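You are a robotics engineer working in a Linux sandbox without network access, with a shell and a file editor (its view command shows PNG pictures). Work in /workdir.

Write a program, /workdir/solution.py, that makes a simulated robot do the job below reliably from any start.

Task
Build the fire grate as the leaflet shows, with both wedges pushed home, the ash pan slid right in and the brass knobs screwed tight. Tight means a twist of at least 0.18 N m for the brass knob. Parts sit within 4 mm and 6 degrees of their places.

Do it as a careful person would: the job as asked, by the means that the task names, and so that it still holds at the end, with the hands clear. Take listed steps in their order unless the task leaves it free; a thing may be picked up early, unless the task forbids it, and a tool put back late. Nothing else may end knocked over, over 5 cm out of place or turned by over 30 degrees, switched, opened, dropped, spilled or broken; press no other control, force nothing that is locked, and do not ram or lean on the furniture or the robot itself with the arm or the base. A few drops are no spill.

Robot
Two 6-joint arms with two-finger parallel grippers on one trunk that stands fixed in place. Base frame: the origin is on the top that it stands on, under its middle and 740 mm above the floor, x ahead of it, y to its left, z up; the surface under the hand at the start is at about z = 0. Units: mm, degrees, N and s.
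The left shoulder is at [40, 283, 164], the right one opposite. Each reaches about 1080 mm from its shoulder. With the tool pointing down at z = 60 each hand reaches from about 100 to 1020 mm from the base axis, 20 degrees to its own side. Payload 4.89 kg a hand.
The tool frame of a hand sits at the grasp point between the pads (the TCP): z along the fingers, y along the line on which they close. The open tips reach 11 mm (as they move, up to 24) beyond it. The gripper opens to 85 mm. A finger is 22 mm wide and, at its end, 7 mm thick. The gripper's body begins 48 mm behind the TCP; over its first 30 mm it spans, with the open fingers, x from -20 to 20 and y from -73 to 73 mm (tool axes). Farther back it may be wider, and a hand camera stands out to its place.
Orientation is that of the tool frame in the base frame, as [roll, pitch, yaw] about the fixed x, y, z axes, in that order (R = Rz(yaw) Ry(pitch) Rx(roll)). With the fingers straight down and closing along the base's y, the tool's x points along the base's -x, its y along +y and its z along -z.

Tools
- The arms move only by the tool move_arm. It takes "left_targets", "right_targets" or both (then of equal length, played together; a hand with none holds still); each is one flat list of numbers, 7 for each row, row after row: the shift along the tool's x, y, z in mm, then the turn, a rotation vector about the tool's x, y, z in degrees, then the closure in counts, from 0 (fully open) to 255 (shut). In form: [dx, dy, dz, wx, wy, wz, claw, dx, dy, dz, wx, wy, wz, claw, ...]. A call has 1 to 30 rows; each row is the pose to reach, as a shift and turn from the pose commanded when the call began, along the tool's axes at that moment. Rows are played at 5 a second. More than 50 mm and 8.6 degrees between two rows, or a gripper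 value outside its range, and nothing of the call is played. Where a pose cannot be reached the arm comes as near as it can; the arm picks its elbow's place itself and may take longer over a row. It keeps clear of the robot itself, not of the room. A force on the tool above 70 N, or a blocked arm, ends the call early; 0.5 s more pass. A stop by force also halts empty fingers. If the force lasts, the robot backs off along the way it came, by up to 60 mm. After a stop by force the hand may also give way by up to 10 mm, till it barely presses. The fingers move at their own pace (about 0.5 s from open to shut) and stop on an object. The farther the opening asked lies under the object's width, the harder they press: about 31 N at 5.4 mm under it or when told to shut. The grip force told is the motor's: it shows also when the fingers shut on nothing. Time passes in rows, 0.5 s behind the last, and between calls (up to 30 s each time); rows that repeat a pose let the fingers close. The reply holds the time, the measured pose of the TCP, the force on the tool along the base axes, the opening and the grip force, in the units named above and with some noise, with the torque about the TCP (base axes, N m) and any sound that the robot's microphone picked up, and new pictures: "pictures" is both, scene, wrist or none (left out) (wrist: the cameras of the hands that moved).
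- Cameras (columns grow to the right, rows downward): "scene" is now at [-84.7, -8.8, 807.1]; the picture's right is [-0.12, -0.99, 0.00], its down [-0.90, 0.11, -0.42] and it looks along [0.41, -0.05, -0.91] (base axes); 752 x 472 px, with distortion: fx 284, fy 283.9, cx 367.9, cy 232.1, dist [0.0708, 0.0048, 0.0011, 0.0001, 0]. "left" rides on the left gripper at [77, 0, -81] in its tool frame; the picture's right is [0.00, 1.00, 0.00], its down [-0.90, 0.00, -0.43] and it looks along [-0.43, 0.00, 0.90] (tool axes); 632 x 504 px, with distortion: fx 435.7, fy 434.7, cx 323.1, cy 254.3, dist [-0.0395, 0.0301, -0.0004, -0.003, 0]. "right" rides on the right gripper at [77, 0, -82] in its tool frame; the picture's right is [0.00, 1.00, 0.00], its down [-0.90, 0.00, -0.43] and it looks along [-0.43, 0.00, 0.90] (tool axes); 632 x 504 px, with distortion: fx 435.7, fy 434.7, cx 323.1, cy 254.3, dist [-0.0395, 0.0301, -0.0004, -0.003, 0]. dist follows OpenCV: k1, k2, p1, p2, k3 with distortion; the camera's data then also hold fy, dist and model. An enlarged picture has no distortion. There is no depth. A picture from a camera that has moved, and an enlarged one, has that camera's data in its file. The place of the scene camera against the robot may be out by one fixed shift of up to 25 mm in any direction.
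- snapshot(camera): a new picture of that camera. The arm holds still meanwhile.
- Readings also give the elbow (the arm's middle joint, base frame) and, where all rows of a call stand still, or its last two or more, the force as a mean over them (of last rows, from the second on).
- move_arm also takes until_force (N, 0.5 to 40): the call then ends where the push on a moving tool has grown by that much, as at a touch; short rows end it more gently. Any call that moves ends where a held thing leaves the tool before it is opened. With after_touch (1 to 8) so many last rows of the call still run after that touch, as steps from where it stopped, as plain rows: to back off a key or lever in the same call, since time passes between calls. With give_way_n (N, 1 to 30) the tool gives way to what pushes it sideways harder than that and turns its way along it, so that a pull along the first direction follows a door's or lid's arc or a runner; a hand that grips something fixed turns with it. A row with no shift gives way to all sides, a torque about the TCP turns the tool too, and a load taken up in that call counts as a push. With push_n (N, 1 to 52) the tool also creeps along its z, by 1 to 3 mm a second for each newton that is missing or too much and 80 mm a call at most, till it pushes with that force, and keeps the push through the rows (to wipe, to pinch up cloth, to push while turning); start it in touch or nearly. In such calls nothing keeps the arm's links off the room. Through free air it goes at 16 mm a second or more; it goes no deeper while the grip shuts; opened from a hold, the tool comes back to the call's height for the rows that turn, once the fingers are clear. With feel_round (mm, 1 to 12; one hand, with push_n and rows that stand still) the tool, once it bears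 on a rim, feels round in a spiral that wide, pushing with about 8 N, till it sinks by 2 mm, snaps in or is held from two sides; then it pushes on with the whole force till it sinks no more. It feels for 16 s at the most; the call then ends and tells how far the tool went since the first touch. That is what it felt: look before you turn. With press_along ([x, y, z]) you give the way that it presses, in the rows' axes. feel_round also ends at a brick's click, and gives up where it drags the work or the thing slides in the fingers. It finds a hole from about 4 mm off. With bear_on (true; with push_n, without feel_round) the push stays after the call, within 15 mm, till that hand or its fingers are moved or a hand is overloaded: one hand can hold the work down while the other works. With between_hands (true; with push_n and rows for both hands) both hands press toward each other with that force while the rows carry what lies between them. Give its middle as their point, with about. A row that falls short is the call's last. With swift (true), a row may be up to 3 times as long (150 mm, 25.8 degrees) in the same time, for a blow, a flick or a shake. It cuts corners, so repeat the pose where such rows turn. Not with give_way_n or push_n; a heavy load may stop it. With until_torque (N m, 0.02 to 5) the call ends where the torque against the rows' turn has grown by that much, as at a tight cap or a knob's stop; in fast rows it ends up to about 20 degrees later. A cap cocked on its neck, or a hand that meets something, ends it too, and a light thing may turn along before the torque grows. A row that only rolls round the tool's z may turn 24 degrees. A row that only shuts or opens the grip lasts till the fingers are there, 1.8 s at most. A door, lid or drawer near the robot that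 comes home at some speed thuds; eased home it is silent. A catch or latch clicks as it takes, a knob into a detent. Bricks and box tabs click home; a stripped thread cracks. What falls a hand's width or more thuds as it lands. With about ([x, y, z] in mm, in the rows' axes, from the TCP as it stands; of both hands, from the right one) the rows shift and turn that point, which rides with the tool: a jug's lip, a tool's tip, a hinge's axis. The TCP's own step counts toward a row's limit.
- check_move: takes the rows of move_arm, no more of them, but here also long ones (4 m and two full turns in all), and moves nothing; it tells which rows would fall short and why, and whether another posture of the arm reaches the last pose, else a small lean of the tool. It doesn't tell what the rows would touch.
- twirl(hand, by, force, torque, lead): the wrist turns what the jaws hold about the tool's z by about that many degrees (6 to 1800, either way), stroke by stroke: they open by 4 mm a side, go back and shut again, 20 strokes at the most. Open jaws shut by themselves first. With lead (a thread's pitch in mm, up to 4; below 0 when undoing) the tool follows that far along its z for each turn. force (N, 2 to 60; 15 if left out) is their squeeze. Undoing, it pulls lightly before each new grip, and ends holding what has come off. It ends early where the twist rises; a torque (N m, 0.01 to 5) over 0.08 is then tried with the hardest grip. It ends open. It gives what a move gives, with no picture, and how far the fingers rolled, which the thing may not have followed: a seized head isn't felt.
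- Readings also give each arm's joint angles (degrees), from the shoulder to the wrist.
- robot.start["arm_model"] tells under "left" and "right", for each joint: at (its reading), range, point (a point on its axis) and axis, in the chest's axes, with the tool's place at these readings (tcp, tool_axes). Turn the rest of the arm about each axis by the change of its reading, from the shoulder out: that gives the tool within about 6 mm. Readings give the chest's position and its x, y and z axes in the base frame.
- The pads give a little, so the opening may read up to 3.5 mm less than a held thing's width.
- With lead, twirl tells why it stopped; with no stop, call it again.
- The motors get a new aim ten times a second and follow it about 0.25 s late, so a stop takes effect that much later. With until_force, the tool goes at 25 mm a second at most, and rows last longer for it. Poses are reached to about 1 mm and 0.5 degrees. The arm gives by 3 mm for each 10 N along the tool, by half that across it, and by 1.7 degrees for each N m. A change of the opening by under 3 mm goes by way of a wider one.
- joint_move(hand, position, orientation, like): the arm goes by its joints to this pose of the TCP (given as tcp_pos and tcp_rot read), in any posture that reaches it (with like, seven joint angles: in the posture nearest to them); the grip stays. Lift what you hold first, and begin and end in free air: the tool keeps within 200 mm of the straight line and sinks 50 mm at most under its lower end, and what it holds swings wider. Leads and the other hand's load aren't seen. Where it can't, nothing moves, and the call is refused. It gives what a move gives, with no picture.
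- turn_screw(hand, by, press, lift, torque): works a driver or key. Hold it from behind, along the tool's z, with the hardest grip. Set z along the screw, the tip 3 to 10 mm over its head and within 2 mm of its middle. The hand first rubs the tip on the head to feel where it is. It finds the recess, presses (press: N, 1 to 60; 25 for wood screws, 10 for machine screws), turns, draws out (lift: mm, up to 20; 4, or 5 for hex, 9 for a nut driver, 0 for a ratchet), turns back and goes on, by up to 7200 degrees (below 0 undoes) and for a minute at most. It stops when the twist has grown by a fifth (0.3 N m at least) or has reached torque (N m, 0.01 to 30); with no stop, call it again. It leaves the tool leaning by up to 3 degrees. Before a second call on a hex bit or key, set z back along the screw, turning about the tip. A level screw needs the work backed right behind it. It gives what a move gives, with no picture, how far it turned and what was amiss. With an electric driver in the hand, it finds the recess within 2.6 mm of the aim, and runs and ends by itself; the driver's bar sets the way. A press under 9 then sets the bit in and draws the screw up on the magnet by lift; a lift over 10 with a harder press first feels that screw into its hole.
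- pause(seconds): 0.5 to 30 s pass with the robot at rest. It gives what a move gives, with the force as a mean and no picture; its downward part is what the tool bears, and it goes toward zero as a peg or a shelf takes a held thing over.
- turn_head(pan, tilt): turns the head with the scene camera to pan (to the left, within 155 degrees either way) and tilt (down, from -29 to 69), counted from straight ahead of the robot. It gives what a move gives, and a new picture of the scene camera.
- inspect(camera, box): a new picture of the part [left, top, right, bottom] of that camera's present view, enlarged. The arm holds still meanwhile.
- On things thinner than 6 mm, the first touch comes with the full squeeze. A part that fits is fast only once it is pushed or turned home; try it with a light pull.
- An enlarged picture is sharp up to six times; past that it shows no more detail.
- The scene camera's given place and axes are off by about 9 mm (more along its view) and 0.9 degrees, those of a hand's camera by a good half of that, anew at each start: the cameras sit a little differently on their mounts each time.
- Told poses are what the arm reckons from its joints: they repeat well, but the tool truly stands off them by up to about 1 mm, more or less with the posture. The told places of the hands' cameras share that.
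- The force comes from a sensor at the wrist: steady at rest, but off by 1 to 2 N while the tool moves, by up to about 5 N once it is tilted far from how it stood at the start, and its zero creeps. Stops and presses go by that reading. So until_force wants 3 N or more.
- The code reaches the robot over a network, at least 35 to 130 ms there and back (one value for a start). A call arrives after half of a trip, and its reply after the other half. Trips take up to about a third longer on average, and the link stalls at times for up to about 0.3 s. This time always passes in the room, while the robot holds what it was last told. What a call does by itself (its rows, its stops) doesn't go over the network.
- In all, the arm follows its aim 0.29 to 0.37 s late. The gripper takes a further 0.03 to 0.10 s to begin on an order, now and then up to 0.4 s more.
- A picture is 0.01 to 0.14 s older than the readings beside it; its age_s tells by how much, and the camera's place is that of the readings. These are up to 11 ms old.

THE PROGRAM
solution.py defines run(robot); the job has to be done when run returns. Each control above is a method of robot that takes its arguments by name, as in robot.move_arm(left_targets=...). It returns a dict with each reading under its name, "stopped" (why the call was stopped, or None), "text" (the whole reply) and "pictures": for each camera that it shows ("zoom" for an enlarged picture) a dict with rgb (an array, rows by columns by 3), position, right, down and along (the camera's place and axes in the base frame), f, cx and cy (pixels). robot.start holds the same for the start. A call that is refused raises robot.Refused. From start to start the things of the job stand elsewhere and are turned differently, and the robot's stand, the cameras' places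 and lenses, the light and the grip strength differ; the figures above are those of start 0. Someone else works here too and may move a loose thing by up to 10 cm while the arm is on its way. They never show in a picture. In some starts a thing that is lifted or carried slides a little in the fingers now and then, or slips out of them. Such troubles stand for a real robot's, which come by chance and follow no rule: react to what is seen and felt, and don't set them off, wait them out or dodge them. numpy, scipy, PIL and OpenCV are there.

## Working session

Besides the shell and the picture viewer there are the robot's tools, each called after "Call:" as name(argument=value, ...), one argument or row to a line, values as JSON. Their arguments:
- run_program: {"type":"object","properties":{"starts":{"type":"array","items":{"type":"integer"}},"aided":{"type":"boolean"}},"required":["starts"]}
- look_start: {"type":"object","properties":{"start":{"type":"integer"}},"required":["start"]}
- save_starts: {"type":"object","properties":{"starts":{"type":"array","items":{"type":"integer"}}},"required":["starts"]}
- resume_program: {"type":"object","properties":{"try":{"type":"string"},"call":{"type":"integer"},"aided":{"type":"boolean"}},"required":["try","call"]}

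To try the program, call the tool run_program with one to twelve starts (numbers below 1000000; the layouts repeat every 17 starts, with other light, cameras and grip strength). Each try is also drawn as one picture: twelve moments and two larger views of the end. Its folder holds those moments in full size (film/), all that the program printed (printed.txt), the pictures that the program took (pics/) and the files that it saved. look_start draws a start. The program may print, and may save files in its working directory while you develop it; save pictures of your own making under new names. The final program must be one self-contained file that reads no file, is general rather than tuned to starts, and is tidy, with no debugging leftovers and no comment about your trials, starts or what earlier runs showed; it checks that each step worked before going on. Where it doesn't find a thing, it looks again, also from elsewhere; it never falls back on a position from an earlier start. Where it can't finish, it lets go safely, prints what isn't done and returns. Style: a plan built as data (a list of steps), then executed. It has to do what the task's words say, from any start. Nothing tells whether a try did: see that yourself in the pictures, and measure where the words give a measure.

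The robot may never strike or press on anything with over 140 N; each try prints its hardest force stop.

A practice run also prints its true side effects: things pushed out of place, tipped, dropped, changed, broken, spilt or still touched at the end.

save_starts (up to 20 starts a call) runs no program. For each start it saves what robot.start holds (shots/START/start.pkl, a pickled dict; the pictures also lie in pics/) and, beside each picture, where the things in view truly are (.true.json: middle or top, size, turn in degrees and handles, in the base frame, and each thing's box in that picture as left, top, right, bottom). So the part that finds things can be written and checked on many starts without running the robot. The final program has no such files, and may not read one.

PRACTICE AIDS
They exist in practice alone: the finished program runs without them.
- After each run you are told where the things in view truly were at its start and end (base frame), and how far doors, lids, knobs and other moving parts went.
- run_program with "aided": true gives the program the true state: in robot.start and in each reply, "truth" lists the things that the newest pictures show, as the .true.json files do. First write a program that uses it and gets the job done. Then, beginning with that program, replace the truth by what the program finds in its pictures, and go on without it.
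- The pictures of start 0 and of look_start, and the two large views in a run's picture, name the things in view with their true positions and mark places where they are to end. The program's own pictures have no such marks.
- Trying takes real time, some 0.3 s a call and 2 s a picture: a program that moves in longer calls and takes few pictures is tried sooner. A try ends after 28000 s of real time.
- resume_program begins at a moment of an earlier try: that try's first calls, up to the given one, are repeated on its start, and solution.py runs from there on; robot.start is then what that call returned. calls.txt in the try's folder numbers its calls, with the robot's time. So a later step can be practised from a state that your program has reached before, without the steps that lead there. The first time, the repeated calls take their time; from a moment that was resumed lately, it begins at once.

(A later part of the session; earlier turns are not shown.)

View /workdir/runs/036_start138/film.png

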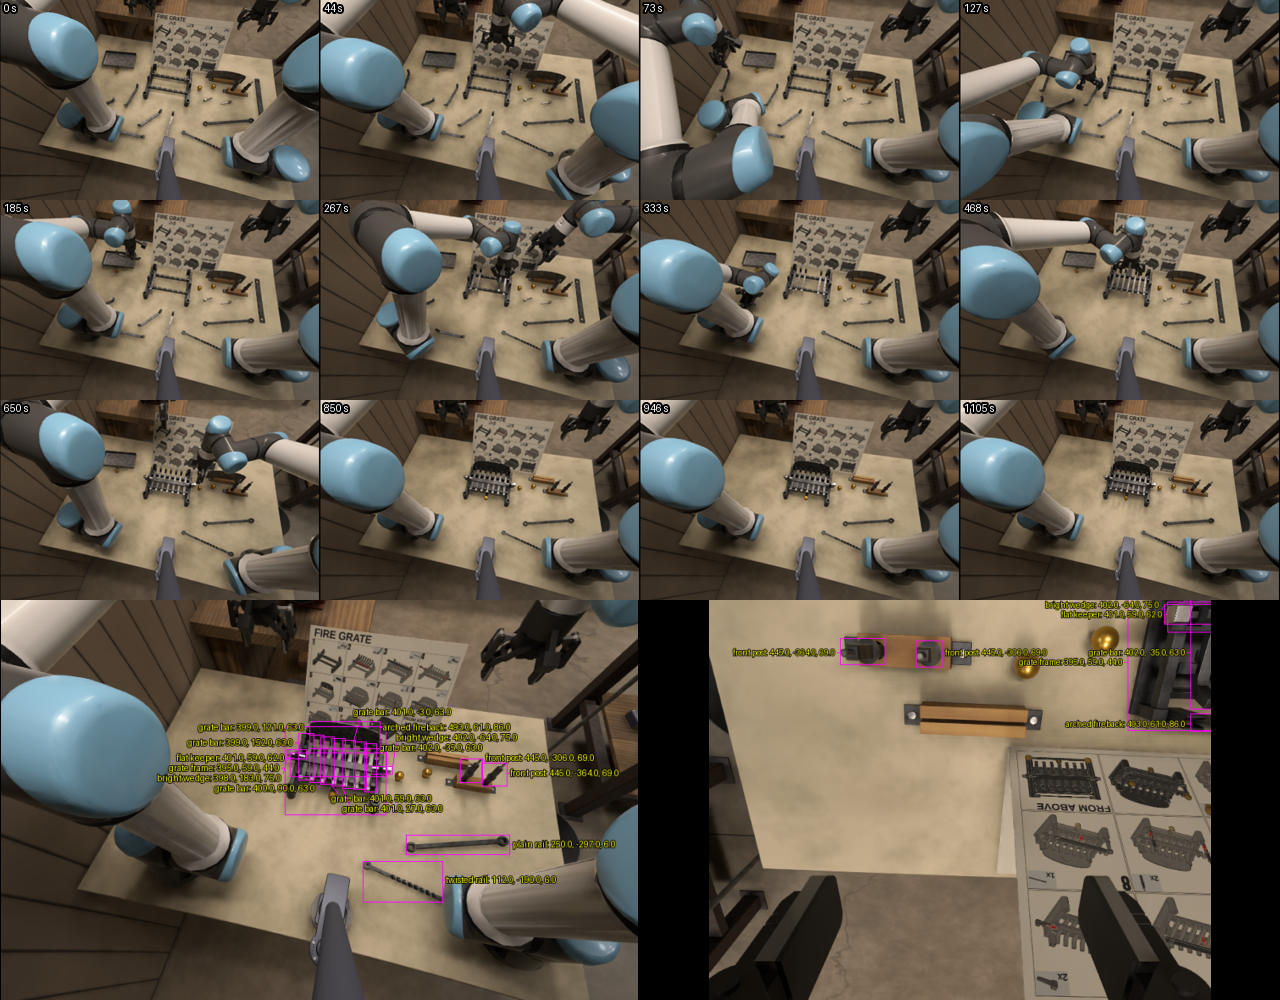

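```bash
cd /workdir && python3 - <<'E'
import cv2,numpy as np
r='runs/036_start138/pics/'
def L(n):
    im=cv2.imread(r+n+'.png'); im=cv2.resize(im,(632,int(632*im.shape[0]/im.shape[1]))); o=np.zeros((504,632,3),np.uint8); o[:im.shape[0]]=(255*(im/255.)**.7); cv2.putText(o,n,(5,22),0,.7,(0,0,255),2); return o
cv2.imwrite('v/a.png',np.vstack([np.hstack([L(n) for n in row]) for row in (('439_left','440_zoom','441_zoom'),('450_left','451_zoom','452_zoom'))]))
E
cat sim.py; cat replay.py | head -60
```

```text
"""Kinematic dry run of the planner: python3 sim.py [-v] run..."""
from off import *
import traceback
VERB='-v' in sys.argv
class Dry(Job):
    rows=0; calls=0
    def note(s,*a): pass
    say=dump=refit_part=search_around=note
    def tell(s,m):
        s.moves.append('%s%s%.0f'%(m.part.kind[:2],m.arm.hand[0].upper(),m.cost))
        if VERB: Rig.tell(s,m)
    def call(s,name,**kw): return dict(stopped='tight',text='torque asked for')
    def play(s,arm,poses,**o):
        s.rows+=len(poses); s.calls+=1; arm.local=arm.aim=poses[-1]
        arm.opening=np.array(float(arm.jaws or getattr(arm,'width',0))); return dict(stopped=None,text='')
    def grip(s,m):
        m.arm.width=m.grasp.width; super().grip(m)
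    def release(s,arm): super().release(arm); arm.width=0
    def snap(s,*a): return None
    zoom=measure_grip=check_grip=close_views=snap
    def lean_of_posts(s,*a): return np.eye(4)
    def line_up(s,*a):
        import io,contextlib
        with contextlib.redirect_stdout(io.StringIO()): return super().line_up(*a)
    def watch(s,*a): super().watch(*a); s.moves[-1]+='' if s.watcher else '!'
    def let_go(s,arm,on=None):
        if on: arm.held.put(s.frame.T@s.step.goal,on); s.release(arm)
        else: super().let_go(arm)
    def touch(s,arm,goal,f,step=3):
        if step==4: goal=raised(goal,3)
        return super().touch(arm,goal,f,step)
    def measure_seat(s,arm,step,part): return np.array([WEDGE_BITE,0,0])
def go(run,job=None,first=0,last=99):
    job=job or job_at(run,0,Dry); job.moves=[]; t=time.time()
    for st in PLAN[first:last]:
        job.step=st
        try: job.perform(st)
        except Exception as e:
            job.moves.append('FAIL %s @%s'%(e,'/'.join(f.name for f in traceback.extract_tb(e.__traceback__)[3:]))); break
    print(run,'%.0fs rows %d'%(time.time()-t,job.rows),*job.moves,flush=True); return job
if __name__=='__main__':
    for run in sys.argv[1:]:
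        if run!='-v': go(run)
def upto(run,n):
    """A dry job with the first n steps done by magic."""
    job=job_at(run,0,Dry); job.moves=[]
    for st in PLAN[:n]:
        if not job.occupant(st) and not job.loose(st.kind): print('invented',st.kind); job.bodies.append(Body(st.kind,np.eye(4)))
        if not job.occupant(st): job.loose(st.kind)[0].put(job.frame.T@st.goal,job.frame)
        job.done[st.name]=job.occupant(st)
    return job
def spy(job):
    def travel(arm,goal,later=()):
        try: Job.travel(job,arm,goal,later)
        except Trouble:
            print('from',arm.T[:3,3],why(job,arm.posture(),arm.other.posture().whole),'other',arm.other.T[:3,3],'goal',goal[:3,3],why(job,arm.posture(goal),arm.other.base),arm.kinematics.polar(arm.T),arm.kinematics.polar(goal))
            for s in job.stands_clear_of(arm.other,[arm.posture(goal),*later]): print(arm.other.stands.index(s),bool(job.route(arm,goal,s)),why(job,arm.posture(),s.whole),bool(job.route(arm.other,s.gripper.T,arm.posture())))
            raise
    job.travel=travel; return job
def fake_ck(run,step,picture,calm=True,current=None):
    """A checkpoint for a clean run at the call that took a picture."""
    import shutil
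    ns=sorted(int(os.path.basename(f).split('_')[0]) for f in glob.glob(f'/workdir/runs/{run}/pics/*.png'))[3:]
    calls=[l.split() for l in open(f'/workdir/runs/{run}/calls.txt') if l.split()[-1] in ('snapshot','inspect')]; call=calls[ns.index(picture)]
    j=upto(run,step); j.robot.n=int(call[0]); j.robot.last={}
    if current is not None: j.current=Body('knob',pose(current))
    if step>13 or run=='024_start77':
        pass
    d=os.getcwd(); os.chdir('/tmp'); j.checkpoint(PLAN[step],True); os.chdir(d)
    c=pickle.load(open('/tmp/ck%02d.pkl'%step,'rb')); c.update(last=None,time=float(call[1]),calm=calm,arms=[(m,None,85) for m,_,_ in c['arms']])
    pickle.dump(c,open(f'/workdir/runs/{run}/ckx{picture}.pkl','wb')); shutil.copy(f'/workdir/shots/{run.split("start")[1]}/start.pkl',f'/workdir/runs/{run}/'); print(run,picture,'call',call); return c
from off import *
class Replay:
    class Refused(Exception): pass
    def __init__(s,run,n=0):
        s.start=start_of(run); s.L=read_log(run); s.n=n; s.last={}
        P=[f for f in sorted(glob.glob(f'/workdir/runs/{run}/pics/*.png')) if not os.path.basename(f).startswith('000_')]
        s.P=dict(zip([k for k,v in s.L.items() if v[2].get('pictures')],P))
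    def __getattr__(s,name):
        def f(**kw):
            s.n+=1; nm,k,r=s.L[s.n]; assert nm==name,(s.n,nm,name)
            for p in (r.get('pictures') or {}).values(): p['rgb']=cv2.imread(s.P[s.n])[...,::-1].copy()
            return r
        return f
def truth_of(run):
    T={}
    for n,(_,_,r) in read_log(run).items():
        if n<55:
            for t in r.get('truth') or []: T.setdefault(t['name'],t)
    return T
if __name__=='__main__':
    T=truth_of('019_start27'); print(list(T.values())[:3], list(T))
    job=Job(Replay('019_start27'),PLAN); t=time.time(); job.survey(); print(job.robot.n,time.time()-t)
```

View /workdir/v/a.png

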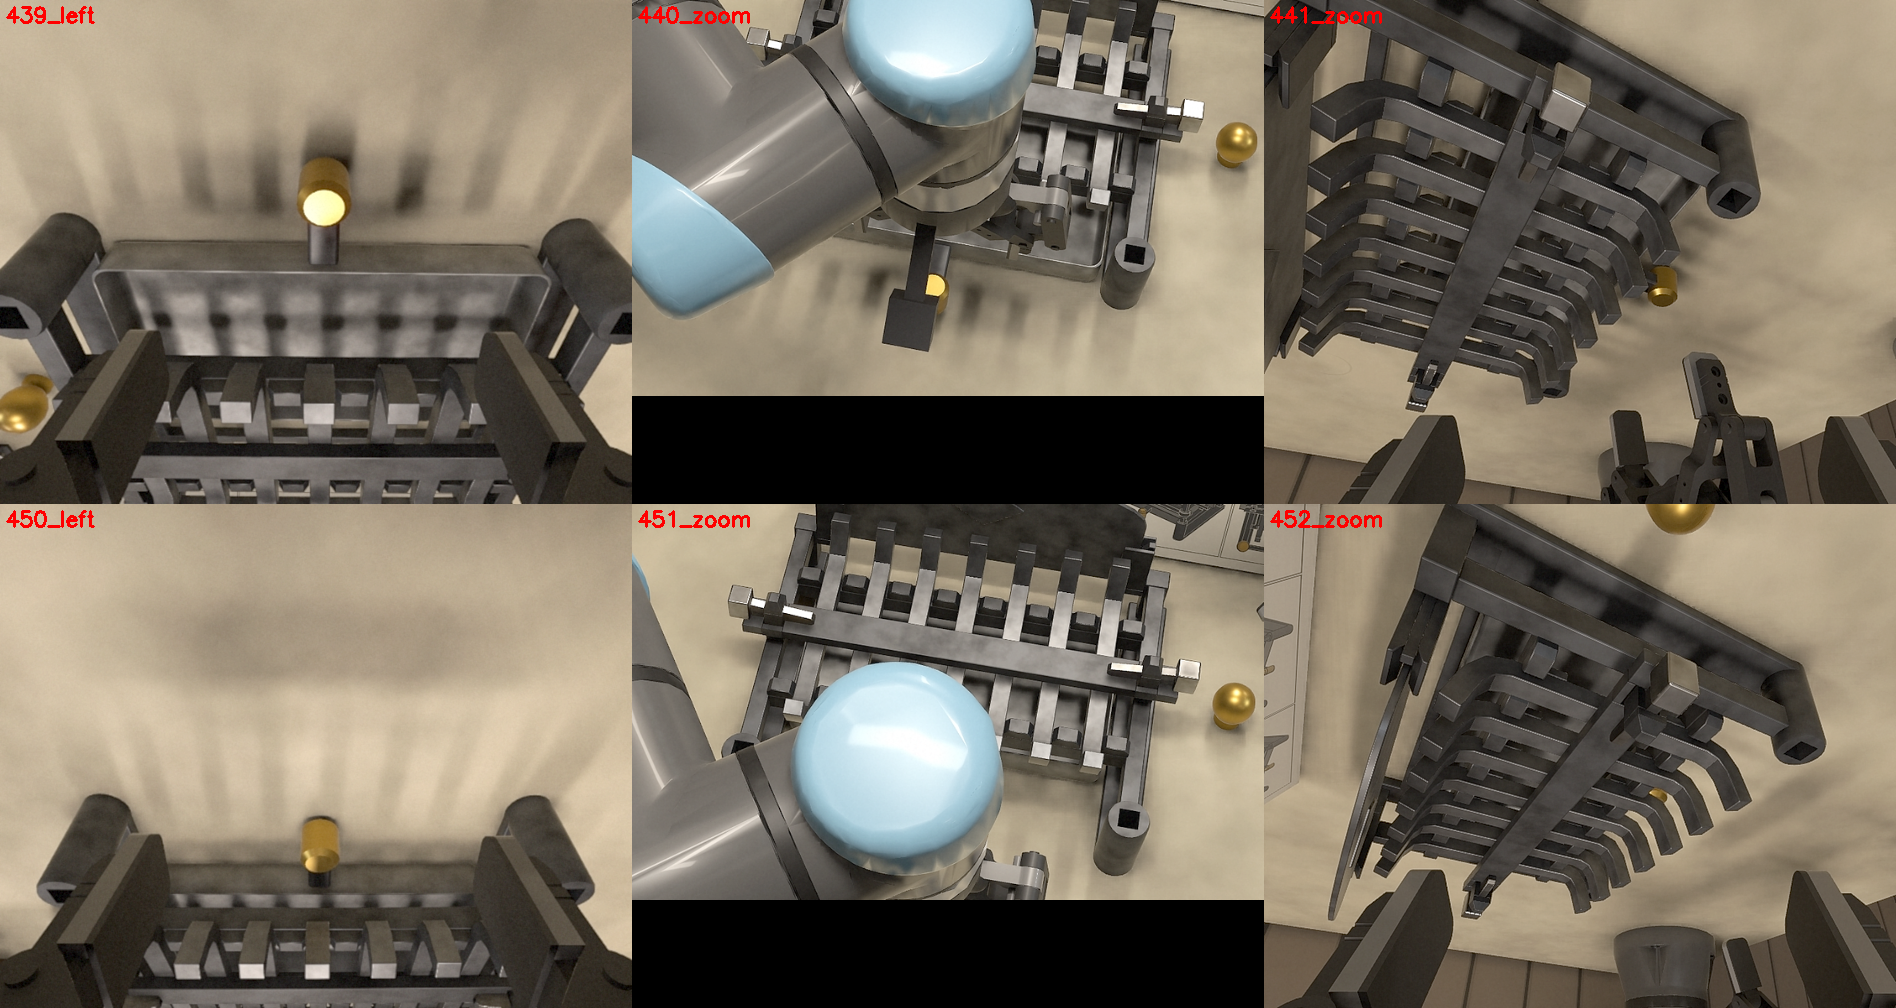

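```bash
cd /workdir && cat src/d_view.py src/g_survey.py; grep -n "def pan_solids" -A14 src/c_parts.py
```

```text
# ---------------------------------------------------------------------------
# Pictures, and fitting bodies to their edges
# ---------------------------------------------------------------------------

DIRECTIONS = 8
UNSEEN = 255


def sample(image, uv):
    uv = np.asarray(uv, np.float32)
    return cv2.remap(image, uv[..., 0], uv[..., 1], cv2.INTER_LINEAR, borderMode=cv2.BORDER_REPLICATE)


def ramp(value, zero, one):
    return np.clip((value - zero) / (one - zero), 0, 1)


def thinned(count, most):
    return np.linspace(0, count - 1, min(count, most)).astype(int)


class View(Body):
    """An undistorted picture from a camera that sits at `mount` on a tool pose."""

    def __init__(self, picture, tool, mount, balls, grippers):
        super().__init__("view", np.eye(4))
        self.tool, self.mount, self.grippers = tool, mount, grippers
        self.focal = np.array([picture["f"], picture.get("fy", picture["f"])])
        self.centre = np.array([picture["cx"], picture["cy"]])
        self.K = np.array([[self.focal[0], 0, self.centre[0]], [0, self.focal[1], self.centre[1]], [0, 0, 1]])
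        self.rgb = np.ascontiguousarray(picture["rgb"])
        self.size = self.rgb.shape[1::-1]
        self.clear = np.ones(self.rgb.shape[:2], np.uint8)
        if picture.get("dist") is not None:
            maps = cv2.initUndistortRectifyMap(self.K, np.array(picture["dist"]), None, self.K, self.size, cv2.CV_32FC1)
            self.rgb = cv2.remap(self.rgb, *maps, cv2.INTER_CUBIC, borderMode=cv2.BORDER_REPLICATE)
            self.clear = cv2.remap(self.clear, *maps, cv2.INTER_NEAREST)
        cv2.rectangle(self.clear, (0, 0), (self.size[0] - 1, self.size[1] - 1), 0, 5)
        self.paint(self.clear, [ball[:3] + BALL * (ball[3] + 5) for ball in balls], np.eye(4), 0)

    @property
    def T(self):
        return self.tool @ self.mount.local @ self.local

    def pixels(self, local):
        return local[..., :2] / np.maximum(local[..., 2:], 5.0) * self.focal + self.centre

    def project(self, points):
        return self.pixels(carry(inv(self.T), points))

    def cells(self, uv):
        uv = np.clip(uv + 0.5, 0, np.subtract(self.size, 1)).astype(int)
        return uv[..., 1], uv[..., 0]

    def paint(self, mask, solids, T, value):
        L = inv(self.T) @ T
        for solid in solids:
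            local = carry(L, solid)
            if local[:, 2].max() > 20:
                cv2.fillConvexPoly(mask, cv2.convexHull(self.pixels(local).round().astype(np.int32)), value)

    @cached_property
    def image(self):
        """Smoothed, on a scale on which grain is about even."""
        return cv2.GaussianBlur(2 * np.sqrt(self.rgb.astype(np.float32) + 10), (0, 0), 0.8)

    @cached_property
    def grain(self):
        return max(0.12, float(np.median(np.linalg.norm(self.image[::3, 2::3] - self.image[::3, :-2:3], axis=2))))

    def edge_maps(self, wanted=True):
        """For each direction, how far each pixel is from a wanted edge that runs across it."""
        dx, dy = (cv2.Sobel(self.image, cv2.CV_32F, *order) * (10 / self.grain) for order in ((1, 0), (0, 1)))
        channel = np.hypot(dx, dy).argmax(2)[..., None]
        dx, dy = (np.take_along_axis(d, channel, 2)[..., 0] for d in (dx, dy))
        edges = wanted & (cv2.Canny(dx.astype(np.int16), dy.astype(np.int16), 100, 200, L2gradient=True) > 0)
        angle = np.arctan2(dy, dx)
        maps = np.array([cv2.distanceTransform(np.uint8(~(edges & (np.abs(np.sin(angle - a)) < 0.4))), cv2.DIST_L2, 3)
                         for a in np.arange(DIRECTIONS, dtype=np.float32) * math.pi / DIRECTIONS])
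        return np.where(self.clear, maps.clip(0, UNSEEN - 1).round(), UNSEEN).astype(np.uint8)

    @cached_property
    def all_edges(self):
        return self.edge_maps()

    def fitness(self, maps, R, t, points, tangents, tolerance, unseen=0.35):
        """For each of many poses of some edge points, how many of them lie near an edge that runs their way."""
        L = inv(self.T)
        rows = np.float32(self.K @ np.dstack([L[:3, :3] @ R, carry(L, t)]))
        probe = np.float32(np.c_[np.r_[points, points + tangents], np.ones(2 * len(points))])
        u, v, depth = (rows[:, k] @ probe.T for k in range(3))
        depth = np.maximum(depth, 20)
        (u, ahead_u), (v, ahead_v), (depth, _) = (np.split(a, 2, axis=1) for a in (u / depth, v / depth, depth))
        direction = np.rint(np.arctan2(u - ahead_u, ahead_v - v) * (DIRECTIONS / math.pi)).astype(int) % DIRECTIONS
        column, row = ((a + 0.5).clip(0, most - 1).astype(int) for a, most in zip((u, v), self.size))
        distance, width = maps[direction, row, column], 1 + float(tolerance * self.focal[0]) / depth
        return np.where(distance == UNSEEN, unseen, np.exp(-(distance / width) ** 2)).sum(1)

    def nearest_edges(self, uv, normal, reach):
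        """For each point, the offset in pixels to the likeliest edge along its normal, and a weight up to 1."""
        line = uv[:, None] + np.arange(-reach - 2, reach + 3)[None, :, None] * normal[:, None]
        side = normal[:, None, ::-1] * (1.5, -1.5)
        profile = sum(sample(self.image, line + k * side) for k in (-1, 0, 1)) / 3
        strength = np.linalg.norm(profile[:, 2:] - profile[:, :-2], axis=2)
        before, here, after = strength[:, :-2], strength[:, 1:-1], strength[:, 2:]
        offsets = np.arange(-reach, reach + 1)
        merit = np.where((here >= before) & (here > after), here, 0) * np.exp(-(offsets / reach) ** 2)
        best = np.arange(len(uv)), merit.argmax(1)
        a, b, c = before[best], here[best], after[best]
        offset = offsets[best[1]] + np.clip((c - a) / (2 * np.maximum(2 * b - a - c, 1e-6)), -0.5, 0.5)
        return offset, np.where(merit[best] > 0, ramp(b, 2.5 * self.grain, 2.5 * self.grain + 2), 0)


class Sight:
    """The edge points of one body that nothing hides in one view."""

    def __init__(self, view, body, screens=(), most=400):
        self.view, self.body, shape = view, body, body.shape
        viewer = carry(inv(body.T), view.T[:3, 3])
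        front1, front2 = (np.sum((viewer - shape.points) * n, 1) > 0 for n in (shape.n1, shape.n2))
        i = np.flatnonzero((front1 != front2) | (front1 & shape.sharp))
        i = i[np.all(np.abs(view.project(carry(body.T, shape.points[i])) / view.size - 0.5) < 0.6, 1)]
        i = i[thinned(len(i), 2 * most)]
        i = i[~shape.hides(shape.points[i] + 0.1 * (shape.n1[i] + shape.n2[i]), viewer, 0.0)]
        for other in [*screens, *view.grippers]:
            if other is not body and len(i):
                L = inv(other.T) @ body.T
                swell = 1.5 if other.kind == "gripper" else 0.3
                i = i[~other.shape.hides(carry(L, shape.points[i]), carry(L, viewer), swell)]
        self.points, self.tangents = shape.points[i], shape.tangents[i]
        beside = self.points + 0.1 * (shape.n1[i] + shape.n2[i])
        self.outline = (front1 != front2)[i] & ~shape.hides(beside, 2 * beside - viewer, 0.0)

    @property
    def L(self):
        return inv(self.view.T) @ self.body.T

    def project(self):
        """Pixels, their normals, pixels per mm, and which points can be used."""
        L = self.L
        local = carry(L, self.points)
        uv = self.view.pixels(local)
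        along = self.view.pixels(local + self.tangents @ L[:3, :3].T) - uv
        length = np.linalg.norm(along, axis=1) + 1e-9
        scale = self.view.focal[0] / np.maximum(local[:, 2], 20)
        usable = (self.view.clear[self.view.cells(uv)] > 0) & (local[:, 2] > 20) & (length > 0.3 * scale)
        return uv, along[:, ::-1] * (1, -1) / length[:, None], np.median(scale), usable

    def matches(self):
        """How many outline points lie on an edge of the picture, and how many could."""
        uv, normal, scale, usable = self.project()
        usable &= self.outline
        offset, weight = self.view.nearest_edges(uv, normal, round(1.5 + scale))
        return np.sum(usable & (weight > 0.15) & (np.abs(offset) < 0.8 + 0.7 * scale)), usable.sum()


def sights_of(views, bodies, screens=()):
    sights = [Sight(view, body, screens) for view in views for body in bodies]
    return [s for s in sights if s.outline.sum() >= 5]


def support(sights):
    """The share of the outline that the pictures bear out."""
    hits, total = np.sum([(0, 4)] + [s.matches() for s in sights], 0)
    return float(hits / total)


class Slack:
    """Lets a body's pose vary along and about the given axes (a pose in the body's own axes)."""

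    def __init__(self, body, amounts, axes=np.eye(4)):
        self.body, self.amounts = body, np.asarray(amounts, float)
        self.before, self.after = body.local @ axes, inv(axes)

    def apply(self, x):
        self.body.local = self.before @ twist(x * self.amounts) @ self.after


def sliding(body, mm, degrees):
    """Slack for a body that stands on something level."""
    return Slack(body, (mm, mm, 0, 0, 0, degrees), inv(body.T) @ pose(body.middle))


def floating(body, mm, degrees):
    """Slack in every direction."""
    return Slack(body, np.repeat([mm, degrees], 3), pose(body.shape.middle))


def adjust(sights, slacks, reaches=(2.5, 1.5, 1.0, 0.8)):
    """Least-squares fit to the edges that lie within each reach (mm); slack amounts are standard deviations."""
    x = np.zeros((len(slacks), 6))
    free = [(i, k) for i, slack in enumerate(slacks) for k in np.flatnonzero(slack.amounts)]
    where = tuple(np.transpose(free))
    for reach in reaches:
        nudged = []
        for i, k in free:
            slacks[i].apply(x[i] + 0.01 * np.eye(6)[k])
            nudged.append([s.L for s in sights])
            slacks[i].apply(x[i])
        H, g = np.eye(len(free)), -x[where]
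        for s, poses in zip(sights, zip(*nudged)):
            uv, normal, scale, usable = s.project()
            offset, weight = s.view.nearest_edges(uv, normal, max(2, round(reach * scale)))
            weight *= usable * np.where(s.outline, 1, 0.4) / (1 + (offset / (0.4 * reach * scale + 0.3)) ** 2) ** 2
            weight /= 1 + (0.4 * scale) ** 2
            J, L = np.zeros((len(free), len(uv))), s.L
            for row, other in zip(J, poses):
                if not np.array_equal(other, L):
                    row[:] = 100 * np.sum((s.view.pixels(carry(other, s.points)) - uv) * normal, 1)
            H += (J * weight) @ J.T
            g += J @ (weight * offset)
        x[where] += np.linalg.solve(H, g)
        for slack, value in zip(slacks, x):
            slack.apply(value)


def best_of(candidates, merit):
    """The fifteen best candidates, judged a few hundred at a time."""
    scores = np.concatenate([merit(chunk) for chunk in np.array_split(candidates, len(candidates) // 400 + 1)])
    return candidates[np.argsort(-scores)[:15]]


def scan(sights, slack, tolerance, count=600):
    """Random coarse-to-fine search within a slack, for when a body is too far off for `adjust`."""
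    rng, axes, probes = np.random.default_rng(0), slack.body.T @ inv(slack.after), []
    for s in sights:
        i, L = np.flatnonzero(s.outline), inv(axes) @ s.body.T
        i = i[thinned(len(i), 90)]
        probes.append((s.view, carry(L, s.points[i]), s.tangents[i] @ L[:3, :3].T))

    def merit(x):
        v = x * slack.amounts
        R, t = axes[:3, :3] @ Rotation.from_rotvec(v[:, 3:], degrees=True).as_matrix(), carry(axes, v[:, :3])
        total = sum(view.fitness(view.all_edges, R, t, *probe, tolerance) for view, *probe in probes)
        return (total + 1) * (1 - 0.01 * np.sum(x * x, 1))

    x = rng.uniform(-1, 1, (count, 6)) * (slack.amounts > 0)
    x[0] = 0
    travel = slack.amounts * np.repeat([1, math.radians(slack.body.shape.radius)], 3)
    while True:
        best = best_of(x, merit)
        if tolerance < 0.8:
            return slack.apply(best[0])
        spread = np.minimum(0.5, 0.7 * tolerance / (travel + 1e-9)) * (travel > 0)
        x = np.r_[best, (np.repeat(best, 20, 0) + rng.normal(size=(300, 6)) * spread).clip(-1, 1)]
        tolerance *= 0.6


def settle(sights, slack):
    """Fits within a slack while each view may be off a little. Returns the support."""
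    shifts = [Slack(view, np.r_[1, 1, 0, 0, 0, 0] * math.dist(view.T[:3, 3], slack.body.middle) / 350)
              for view in dict.fromkeys(s.view for s in sights)]
    adjust(sights, [slack, *shifts], (3.5, 2.5, 1.5, 1.0))
    share = support(sights)
    for each in shifts:
        each.apply(np.zeros(6))
    return share


def match_print(view, leaflet):
    """The pose near the leaflet's in which its title and twelve drawings match the view best, and how well, up to 1."""
    across, up = np.mgrid[-202:203:11, 5:300:11].reshape(2, -1)
    drawings = ramp(np.hypot((across % 101 - 49) / 40, ((up - 7) % 88 - 39) / 24), 1.25, 0.6)
    ink = np.where(up > 272, 0.6 * (across > 40), drawings)
    points, clear = np.c_[0.493 * up - 2, across, 0.87 * up], view.clear.copy()
    for hand in view.grippers:
        view.paint(clear, hand.shape.solids, hand.T, 0)
    scale = view.focal[0] / math.dist(view.T[:3, 3], leaflet.middle)
    layers = np.dstack([np.log(view.image.mean(2)) * clear, clear + np.float32(1e-6)])
    fine, coarse = (np.divide(*cv2.split(cv2.GaussianBlur(layers, (0, 0), blur * scale))) for blur in (4, 25))
    darkness, rng = clear * np.clip(coarse - fine, -0.08, 0.08), np.random.default_rng(0)

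    def likeness(x):
        places = points @ Rotation.from_rotvec(-x * Z, degrees=True).as_matrix() + (x * (1, 1, 0))[:, None]
        seen = sample(darkness, view.project(carry(leaflet.T, places)))
        return seen @ (ink - ink.mean()) / (len(ink) * ink.std() * seen.std(1) + 1e-6)

    x = rng.uniform(-1, 1, (12000, 3)) * (200, 200, 30)
    for spread in (8, 4, 2, 0):
        best = best_of(x, likeness)
        x = np.r_[best, np.repeat(best, 20, 0) + rng.normal(size=(300, 3)) * spread * (1, 1, 0.3)]
    return leaflet.T @ flat(*best[0]), likeness(best)[0]


def calibrate(views, frame):
    """Finds where the cameras sit on their mounts, and the frame, from views of it. Returns the poorest support."""
    marks, seen = box(-SIDE, SIDE, FRONT, SLOT, 0, 80), []
    for view in views:
        double = Body("frame", frame.T)
        scan(sights_of([view], [double]), Slack(double, (60, 60, 25, 0, 0, 5)), 7, 12000)
        adjust(sights_of([view], [double]), [Slack(double, (5, 5, 10, 1, 1, 2))], (5, 4, 3, 2, 1.5))
        seen.append(carry(inv(view.T) @ double.T, marks))
    slacks = [sliding(frame, 40, 5)] + [Slack(m, (12, 12, 12, 1, 1, 1)) for m in dict.fromkeys(v.mount for v in views)]

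    def misfit(x):
        for slack, value in zip(slacks, x.reshape(-1, 6)):
            slack.apply(value)
        return np.r_[x, np.ravel([carry(v.T, p) - carry(frame.T, marks) for v, p in zip(views, seen)])]

    misfit(least_squares(misfit, np.zeros(6 * len(slacks)), loss="soft_l1").x)
    slacks = [Slack(s.body, s.amounts / 2) for s in slacks] + [Slack(v, (0.3, 0.3, 0.3, 0, 0, 0.03)) for v in views]
    adjust(sights_of(views, [frame]), slacks, (3, 2, 1.5, 1, 0.8))
    return min(support(sights_of([view], [frame])) for view in views)


def fine_tune(views, bodies, screens):
    """Refines the cameras' mounts together with the places of things that stand all over the table."""
    for _ in range(2):
        slacks = [sliding(body, 4, 2) for body in bodies if body.on is None]
        slacks += [Slack(mount, (4, 4, 4, 0.6, 0.6, 0.6)) for mount in dict.fromkeys(view.mount for view in views)]
        slacks += [Slack(view, (0.2, 0.2, 0.2, 0, 0, 0.02)) for view in views]
        adjust(sights_of(views, bodies, screens), slacks, (5, 4, 3, 2, 1.5, 1))


# ---------------------------------------------------------------------------
# Looking over the table
# ---------------------------------------------------------------------------

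ON_TABLE = {"pan": 1, "keeper": 1, "plain rail": 1, "twisted rail": 1, "bar": 7, "knob": 2, "wedge": 2}
PARTS = {"fireback": 1, "post": 2, **ON_TABLE}
LAID_OUT = {"fireback holder": 1, "post holder": 1, **ON_TABLE}
WALL_GAP = 8.0
# Spots on the hand's own half of the table (from the table's middle), each with the bearing to look along.
SURVEY_ROUNDS = ([(-200, 170, -160), (-130, 340, 135), (-30, 470, 90), (210, 340, 10)],
                 [(200, 480, 70), (30, 280, 0), (-150, 500, 120), (-280, 250, 170), (-200, 0, -130)])


class Bench(Rig):
    """The rig, and what it knows of the things on the table."""

    def __init__(self, robot):
        super().__init__(robot)
        self.table = Body("table", shift(350))
        self.leaflet = Body("leaflet", shift(550))
        self.frame = Body("frame", shift(350))
        self.lost, self.haunts = [], []
        self.searches = 0

    def parts(self, kind=None):
        return [body for body in self.bodies if body.kind in PARTS and kind in (None, body.kind)]

    # The first look round

    def survey(self):
        close_views, views = self.get_bearings(), self.head_views()
        if not self.find_leaflet():
            raise Trouble("the leaflet was not found")
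        self.fit_furniture([self.overview, *views])
        for spots in SURVEY_ROUNDS:
            views += self.hand_views(spots)
            chart = Chart(views, self.table, self.bodies)
            found = [body for kind, count in LAID_OUT.items() for body in chart.find(kind, count)]
            fine_tune(close_views + views, [self.frame, *found], self.bodies + found)
            self.fit_furniture([self.overview, *views])
            missing = Counter(PARTS) - Counter(body.kind for body in found)
            if not missing:
                break
        for body in found:
            body.put(body.T @ turn(Z, 180 * (body.kind == "fireback" and body.T[0, 1] < 0)))
        self.bodies += found
        self.lost = [Body(kind, self.table.T) for kind in missing.elements()]
        self.search_table(views)

    def get_bearings(self):
        """Finds the table, the leaflet and the frame. Returns the views of the frame that calibrate the cameras."""
        self.leaflet.local, _ = match_print(self.overview, self.leaflet)
        self.bodies.append(self.leaflet)
        scan(sights_of([self.overview], [self.table], self.bodies), sliding(self.table, 200, 8), 9, 25000)
        self.place_wall(doubt=30)
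        for arm in self.arms:
            self.park(arm)
        self.bodies.append(self.frame)
        for swerve in (0, 30, -30):
            self.frame.local = self.find_frame()
            bearings = np.add((90, 0, -90, -180), swerve)
            left, right = (self.circle(arm, self.frame.middle, arm.side * bearings, 65) for arm in self.arms)
            views = [self.zoom(self.frame.middle, 520), *left, *right]
            if min(len(left), len(right)) > 1 and calibrate(views, self.frame) > 0.7:
                return views
            self.head.local = camera_pose(self.robot.start["pictures"]["scene"])
            for arm in self.arms:
                arm.mount.local = arm.nominal_mount
        raise Trouble("the cameras do not agree on the frame")

    def fit_furniture(self, views):
        for body, doubt in ((self.leaflet, 10), (self.table, 70)):
            scan(sights_of(views, [body], self.bodies), sliding(body, doubt, 3), 5, 2500)
            adjust(sights_of(views, [body], self.bodies), [sliding(body, 10, 2)], (6, 4, 3, 2))
        sure = support(sights_of(views, [self.table], self.bodies)) > 0.35
        self.place_wall(doubt=0 if sure else 30)

    def place_wall(self, doubt):
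        self.wall = carry(self.table.T, self.table.shape.half * Y)[1] + WALL_GAP - doubt

    def find_leaflet(self):
        """Looks for the leaflet's print from the head, and failing that from the hands. True if it was seen."""
        middle = self.leaflet.middle
        for arm in (None, *self.arms):
            view = self.look_at(arm, middle, 0, 40, 520) if arm else self.zoom(middle, 1100)
            place, likeness = match_print(view, self.leaflet) if view else (None, 0)
            print('   leaflet', round(likeness, 2), view and round(drift(self.leaflet, place)))  #DBG
            if arm:
                self.park(arm)
            if likeness > 0.48:
                self.leaflet.put(place if drift(self.leaflet, place) > 12 else self.leaflet.T)
                return True
        return False

    def find_frame(self):
        middle = self.table.T[:3, 3]
        for arm in (None, *self.arms):
            view, trials = self.look_at(arm, middle, 0, distance=480) if arm else self.zoom(middle, 750), []
            for yaw in range(0, 360, 90) if view else ():
                frame = Body("frame", pose(middle) @ turn(Z, yaw))
                scan(sights_of([view], [frame]), sliding(frame, 200, 50), 10, 20000)
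                level = frame.T
                adjust(sights_of([view], [frame]), [Slack(frame, (8, 8, 15, 1, 1, 3))], (8, 6, 4, 3, 2, 1.5))
                trials.append((support(sights_of([view], [frame])), yaw, level))
            print('   frame', [round(t[0], 2) for t in trials])  #DBG
            if arm:
                self.park(arm)
            if trials and max(trials)[0] > 0.7:
                return max(trials)[2]
        raise Trouble("the frame was not found")

    def head_views(self):
        return [self.zoom(carry(self.table.T, (x, y, 0)), 900) for x in (190, -170) for y in (-270, 270)]

    def hand_views(self, spots):
        views = []
        for arm in self.arms:
            views += [self.look_at(arm, carry(self.table.T, (x, arm.side * y, 0)), arm.side * bearing)
                      for x, y, bearing in spots]
            self.park(arm)
        return list(filter(None, views))

    def circle(self, arm, spot, bearings, dip):
        """A hand's pictures of one spot from several sides."""
        views = [self.look_at(arm, spot, bearing, dip, 340) for bearing in bearings]
        self.park(arm)
        return list(filter(None, views))

    # Looking again

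    def lose(self, part):
        part.put(part.T)
        self.bodies.remove(part)
        self.lost.append(part)

    def has_moved(self, body, views):
        """Whether the views show that a body is not where it is thought to be."""
        double = Body(body.kind, body.T)
        sights = sights_of(views, [double], [other for other in self.bodies if other is not body])
        if not well_seen(sights) or sum(s.matches()[1] for s in sights) < 5 * body.shape.radius / body.shape.spacing:
            return False
        share = settle(sights, floating(double, 2, 3))
        if share < 0.65 or drift(double, body.T) > 5: print('   doubt', body.kind, body.middle.round(), round(share, 2), round(drift(double, body.T), 1))  #DBG
        return (share < (0.45 if body.on is self.frame else 0.55) or drift(double, body.T) > 8
                or slid_lengthwise(body, views, self.bodies))

    def refind_frame(self, views):
        before = self.frame.local
        scan(sights_of(views, [self.frame], self.bodies), sliding(self.frame, 120, 45), 9, 20000)
        if refit(views, [self.frame], self.bodies, 5, 3) < BORNE_OUT:
            self.frame.local = before

    def search(self, views):
        """Checks the known things against the views, and looks in them for the lost ones."""
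        if self.has_moved(self.frame, views):
            self.refind_frame(views)
        for part in self.parts():
            if part.on not in self.arms and self.has_moved(part, views):
                self.lose(part)
        self.dump('search', views)  #DBG
        for part in sorted(self.lost, key=lambda part: -part.shape.radius) * min(2, len(self.lost)):
            kind, likely = part.kind, [body.T for body in (part, *self.haunts) if body.kind == part.kind]
            found = part in self.lost and Clues(views, self.table, self.bodies, kind == "knob").find(kind, likely)
            if found:
                self.lost.remove(part)
                self.bodies.append(found)
        for pan in self.parts("pan"):
            if pan.on is None:
                tell_side_up(pan, views, self.bodies)

    def search_around(self, point):
        """Searches one spot, from other sides each time."""
        self.searches += 1
        spot, bearings = np.r_[point[:2], 30], np.arange(90, -200, -120) + 45 * self.searches % 120
        near, far = sorted(self.arms, key=lambda arm: -arm.side * spot[1])
        views = self.circle(near, spot, near.side * bearings, 60) + self.circle(far, spot, far.side * bearings[1:], 60)
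        self.search([self.zoom(spot, 560), *views])

    def search_table(self, views):
        """Follows up what views of the whole table leave unexplained, until nothing is lost."""
        for spot in Clues(views, self.table, self.bodies).spots(6) if self.lost else ():
            if self.lost:
                self.search_around(spot)

    def take_stock(self, spot):
        """Looks at what lies around a spot, and farther afield while anything is lost."""
        self.find_leaflet()
        self.search_around(spot)
        for part in list(self.lost):
            if part in self.lost and math.dist(part.middle[:2], spot[:2]) > 80:
                self.search_around(part.middle)
        if self.lost:
            self.search_table(self.head_views() + self.hand_views(sum(SURVEY_ROUNDS, [])))
42:def pan_solids():
43-    outer, inner = ([(97.6 * i + r * math.cos(a), 51.6 * j + r * math.sin(a))
44-                     for k, (i, j) in enumerate(((1, 1), (-1, 1), (-1, -1), (1, -1)))
45-                     for a in np.radians(90 * k + np.arange(0, 91, 30))] for r in (8, 6.5))
46-    section = (outer, 12), (outer, 23.8), (inner, 23.8), (inner, 0.3)
47-    walls = [np.array([(*ring[k], z) for k in (i - 1, i) for ring, z in section]) for i in range(len(outer))]
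48-    return walls + [np.array([(*p, z) for p in inner for z in (0.3, 2)]), box(-6.7, 6.7, -96, -59, 10, 18.5),
49-                    lathe((1, 10.8), (24.6, 10.8), (26.6, 8.3)) - 96 * Y]
50-
51-
52-def twisted_rail_solids():
53-    end = [*moved(eye(10.9, 3.7, 12, 0, 12), SIDE), box(60, 113, -4.1, 4.1, 1.9, 10.1)]
54-    return both_sides(end) + [carry(shift(z=6) @ turn(Y, 90), lathe((-60, 5.2), (60, 5.2), sides=12))]
55-
56-
```

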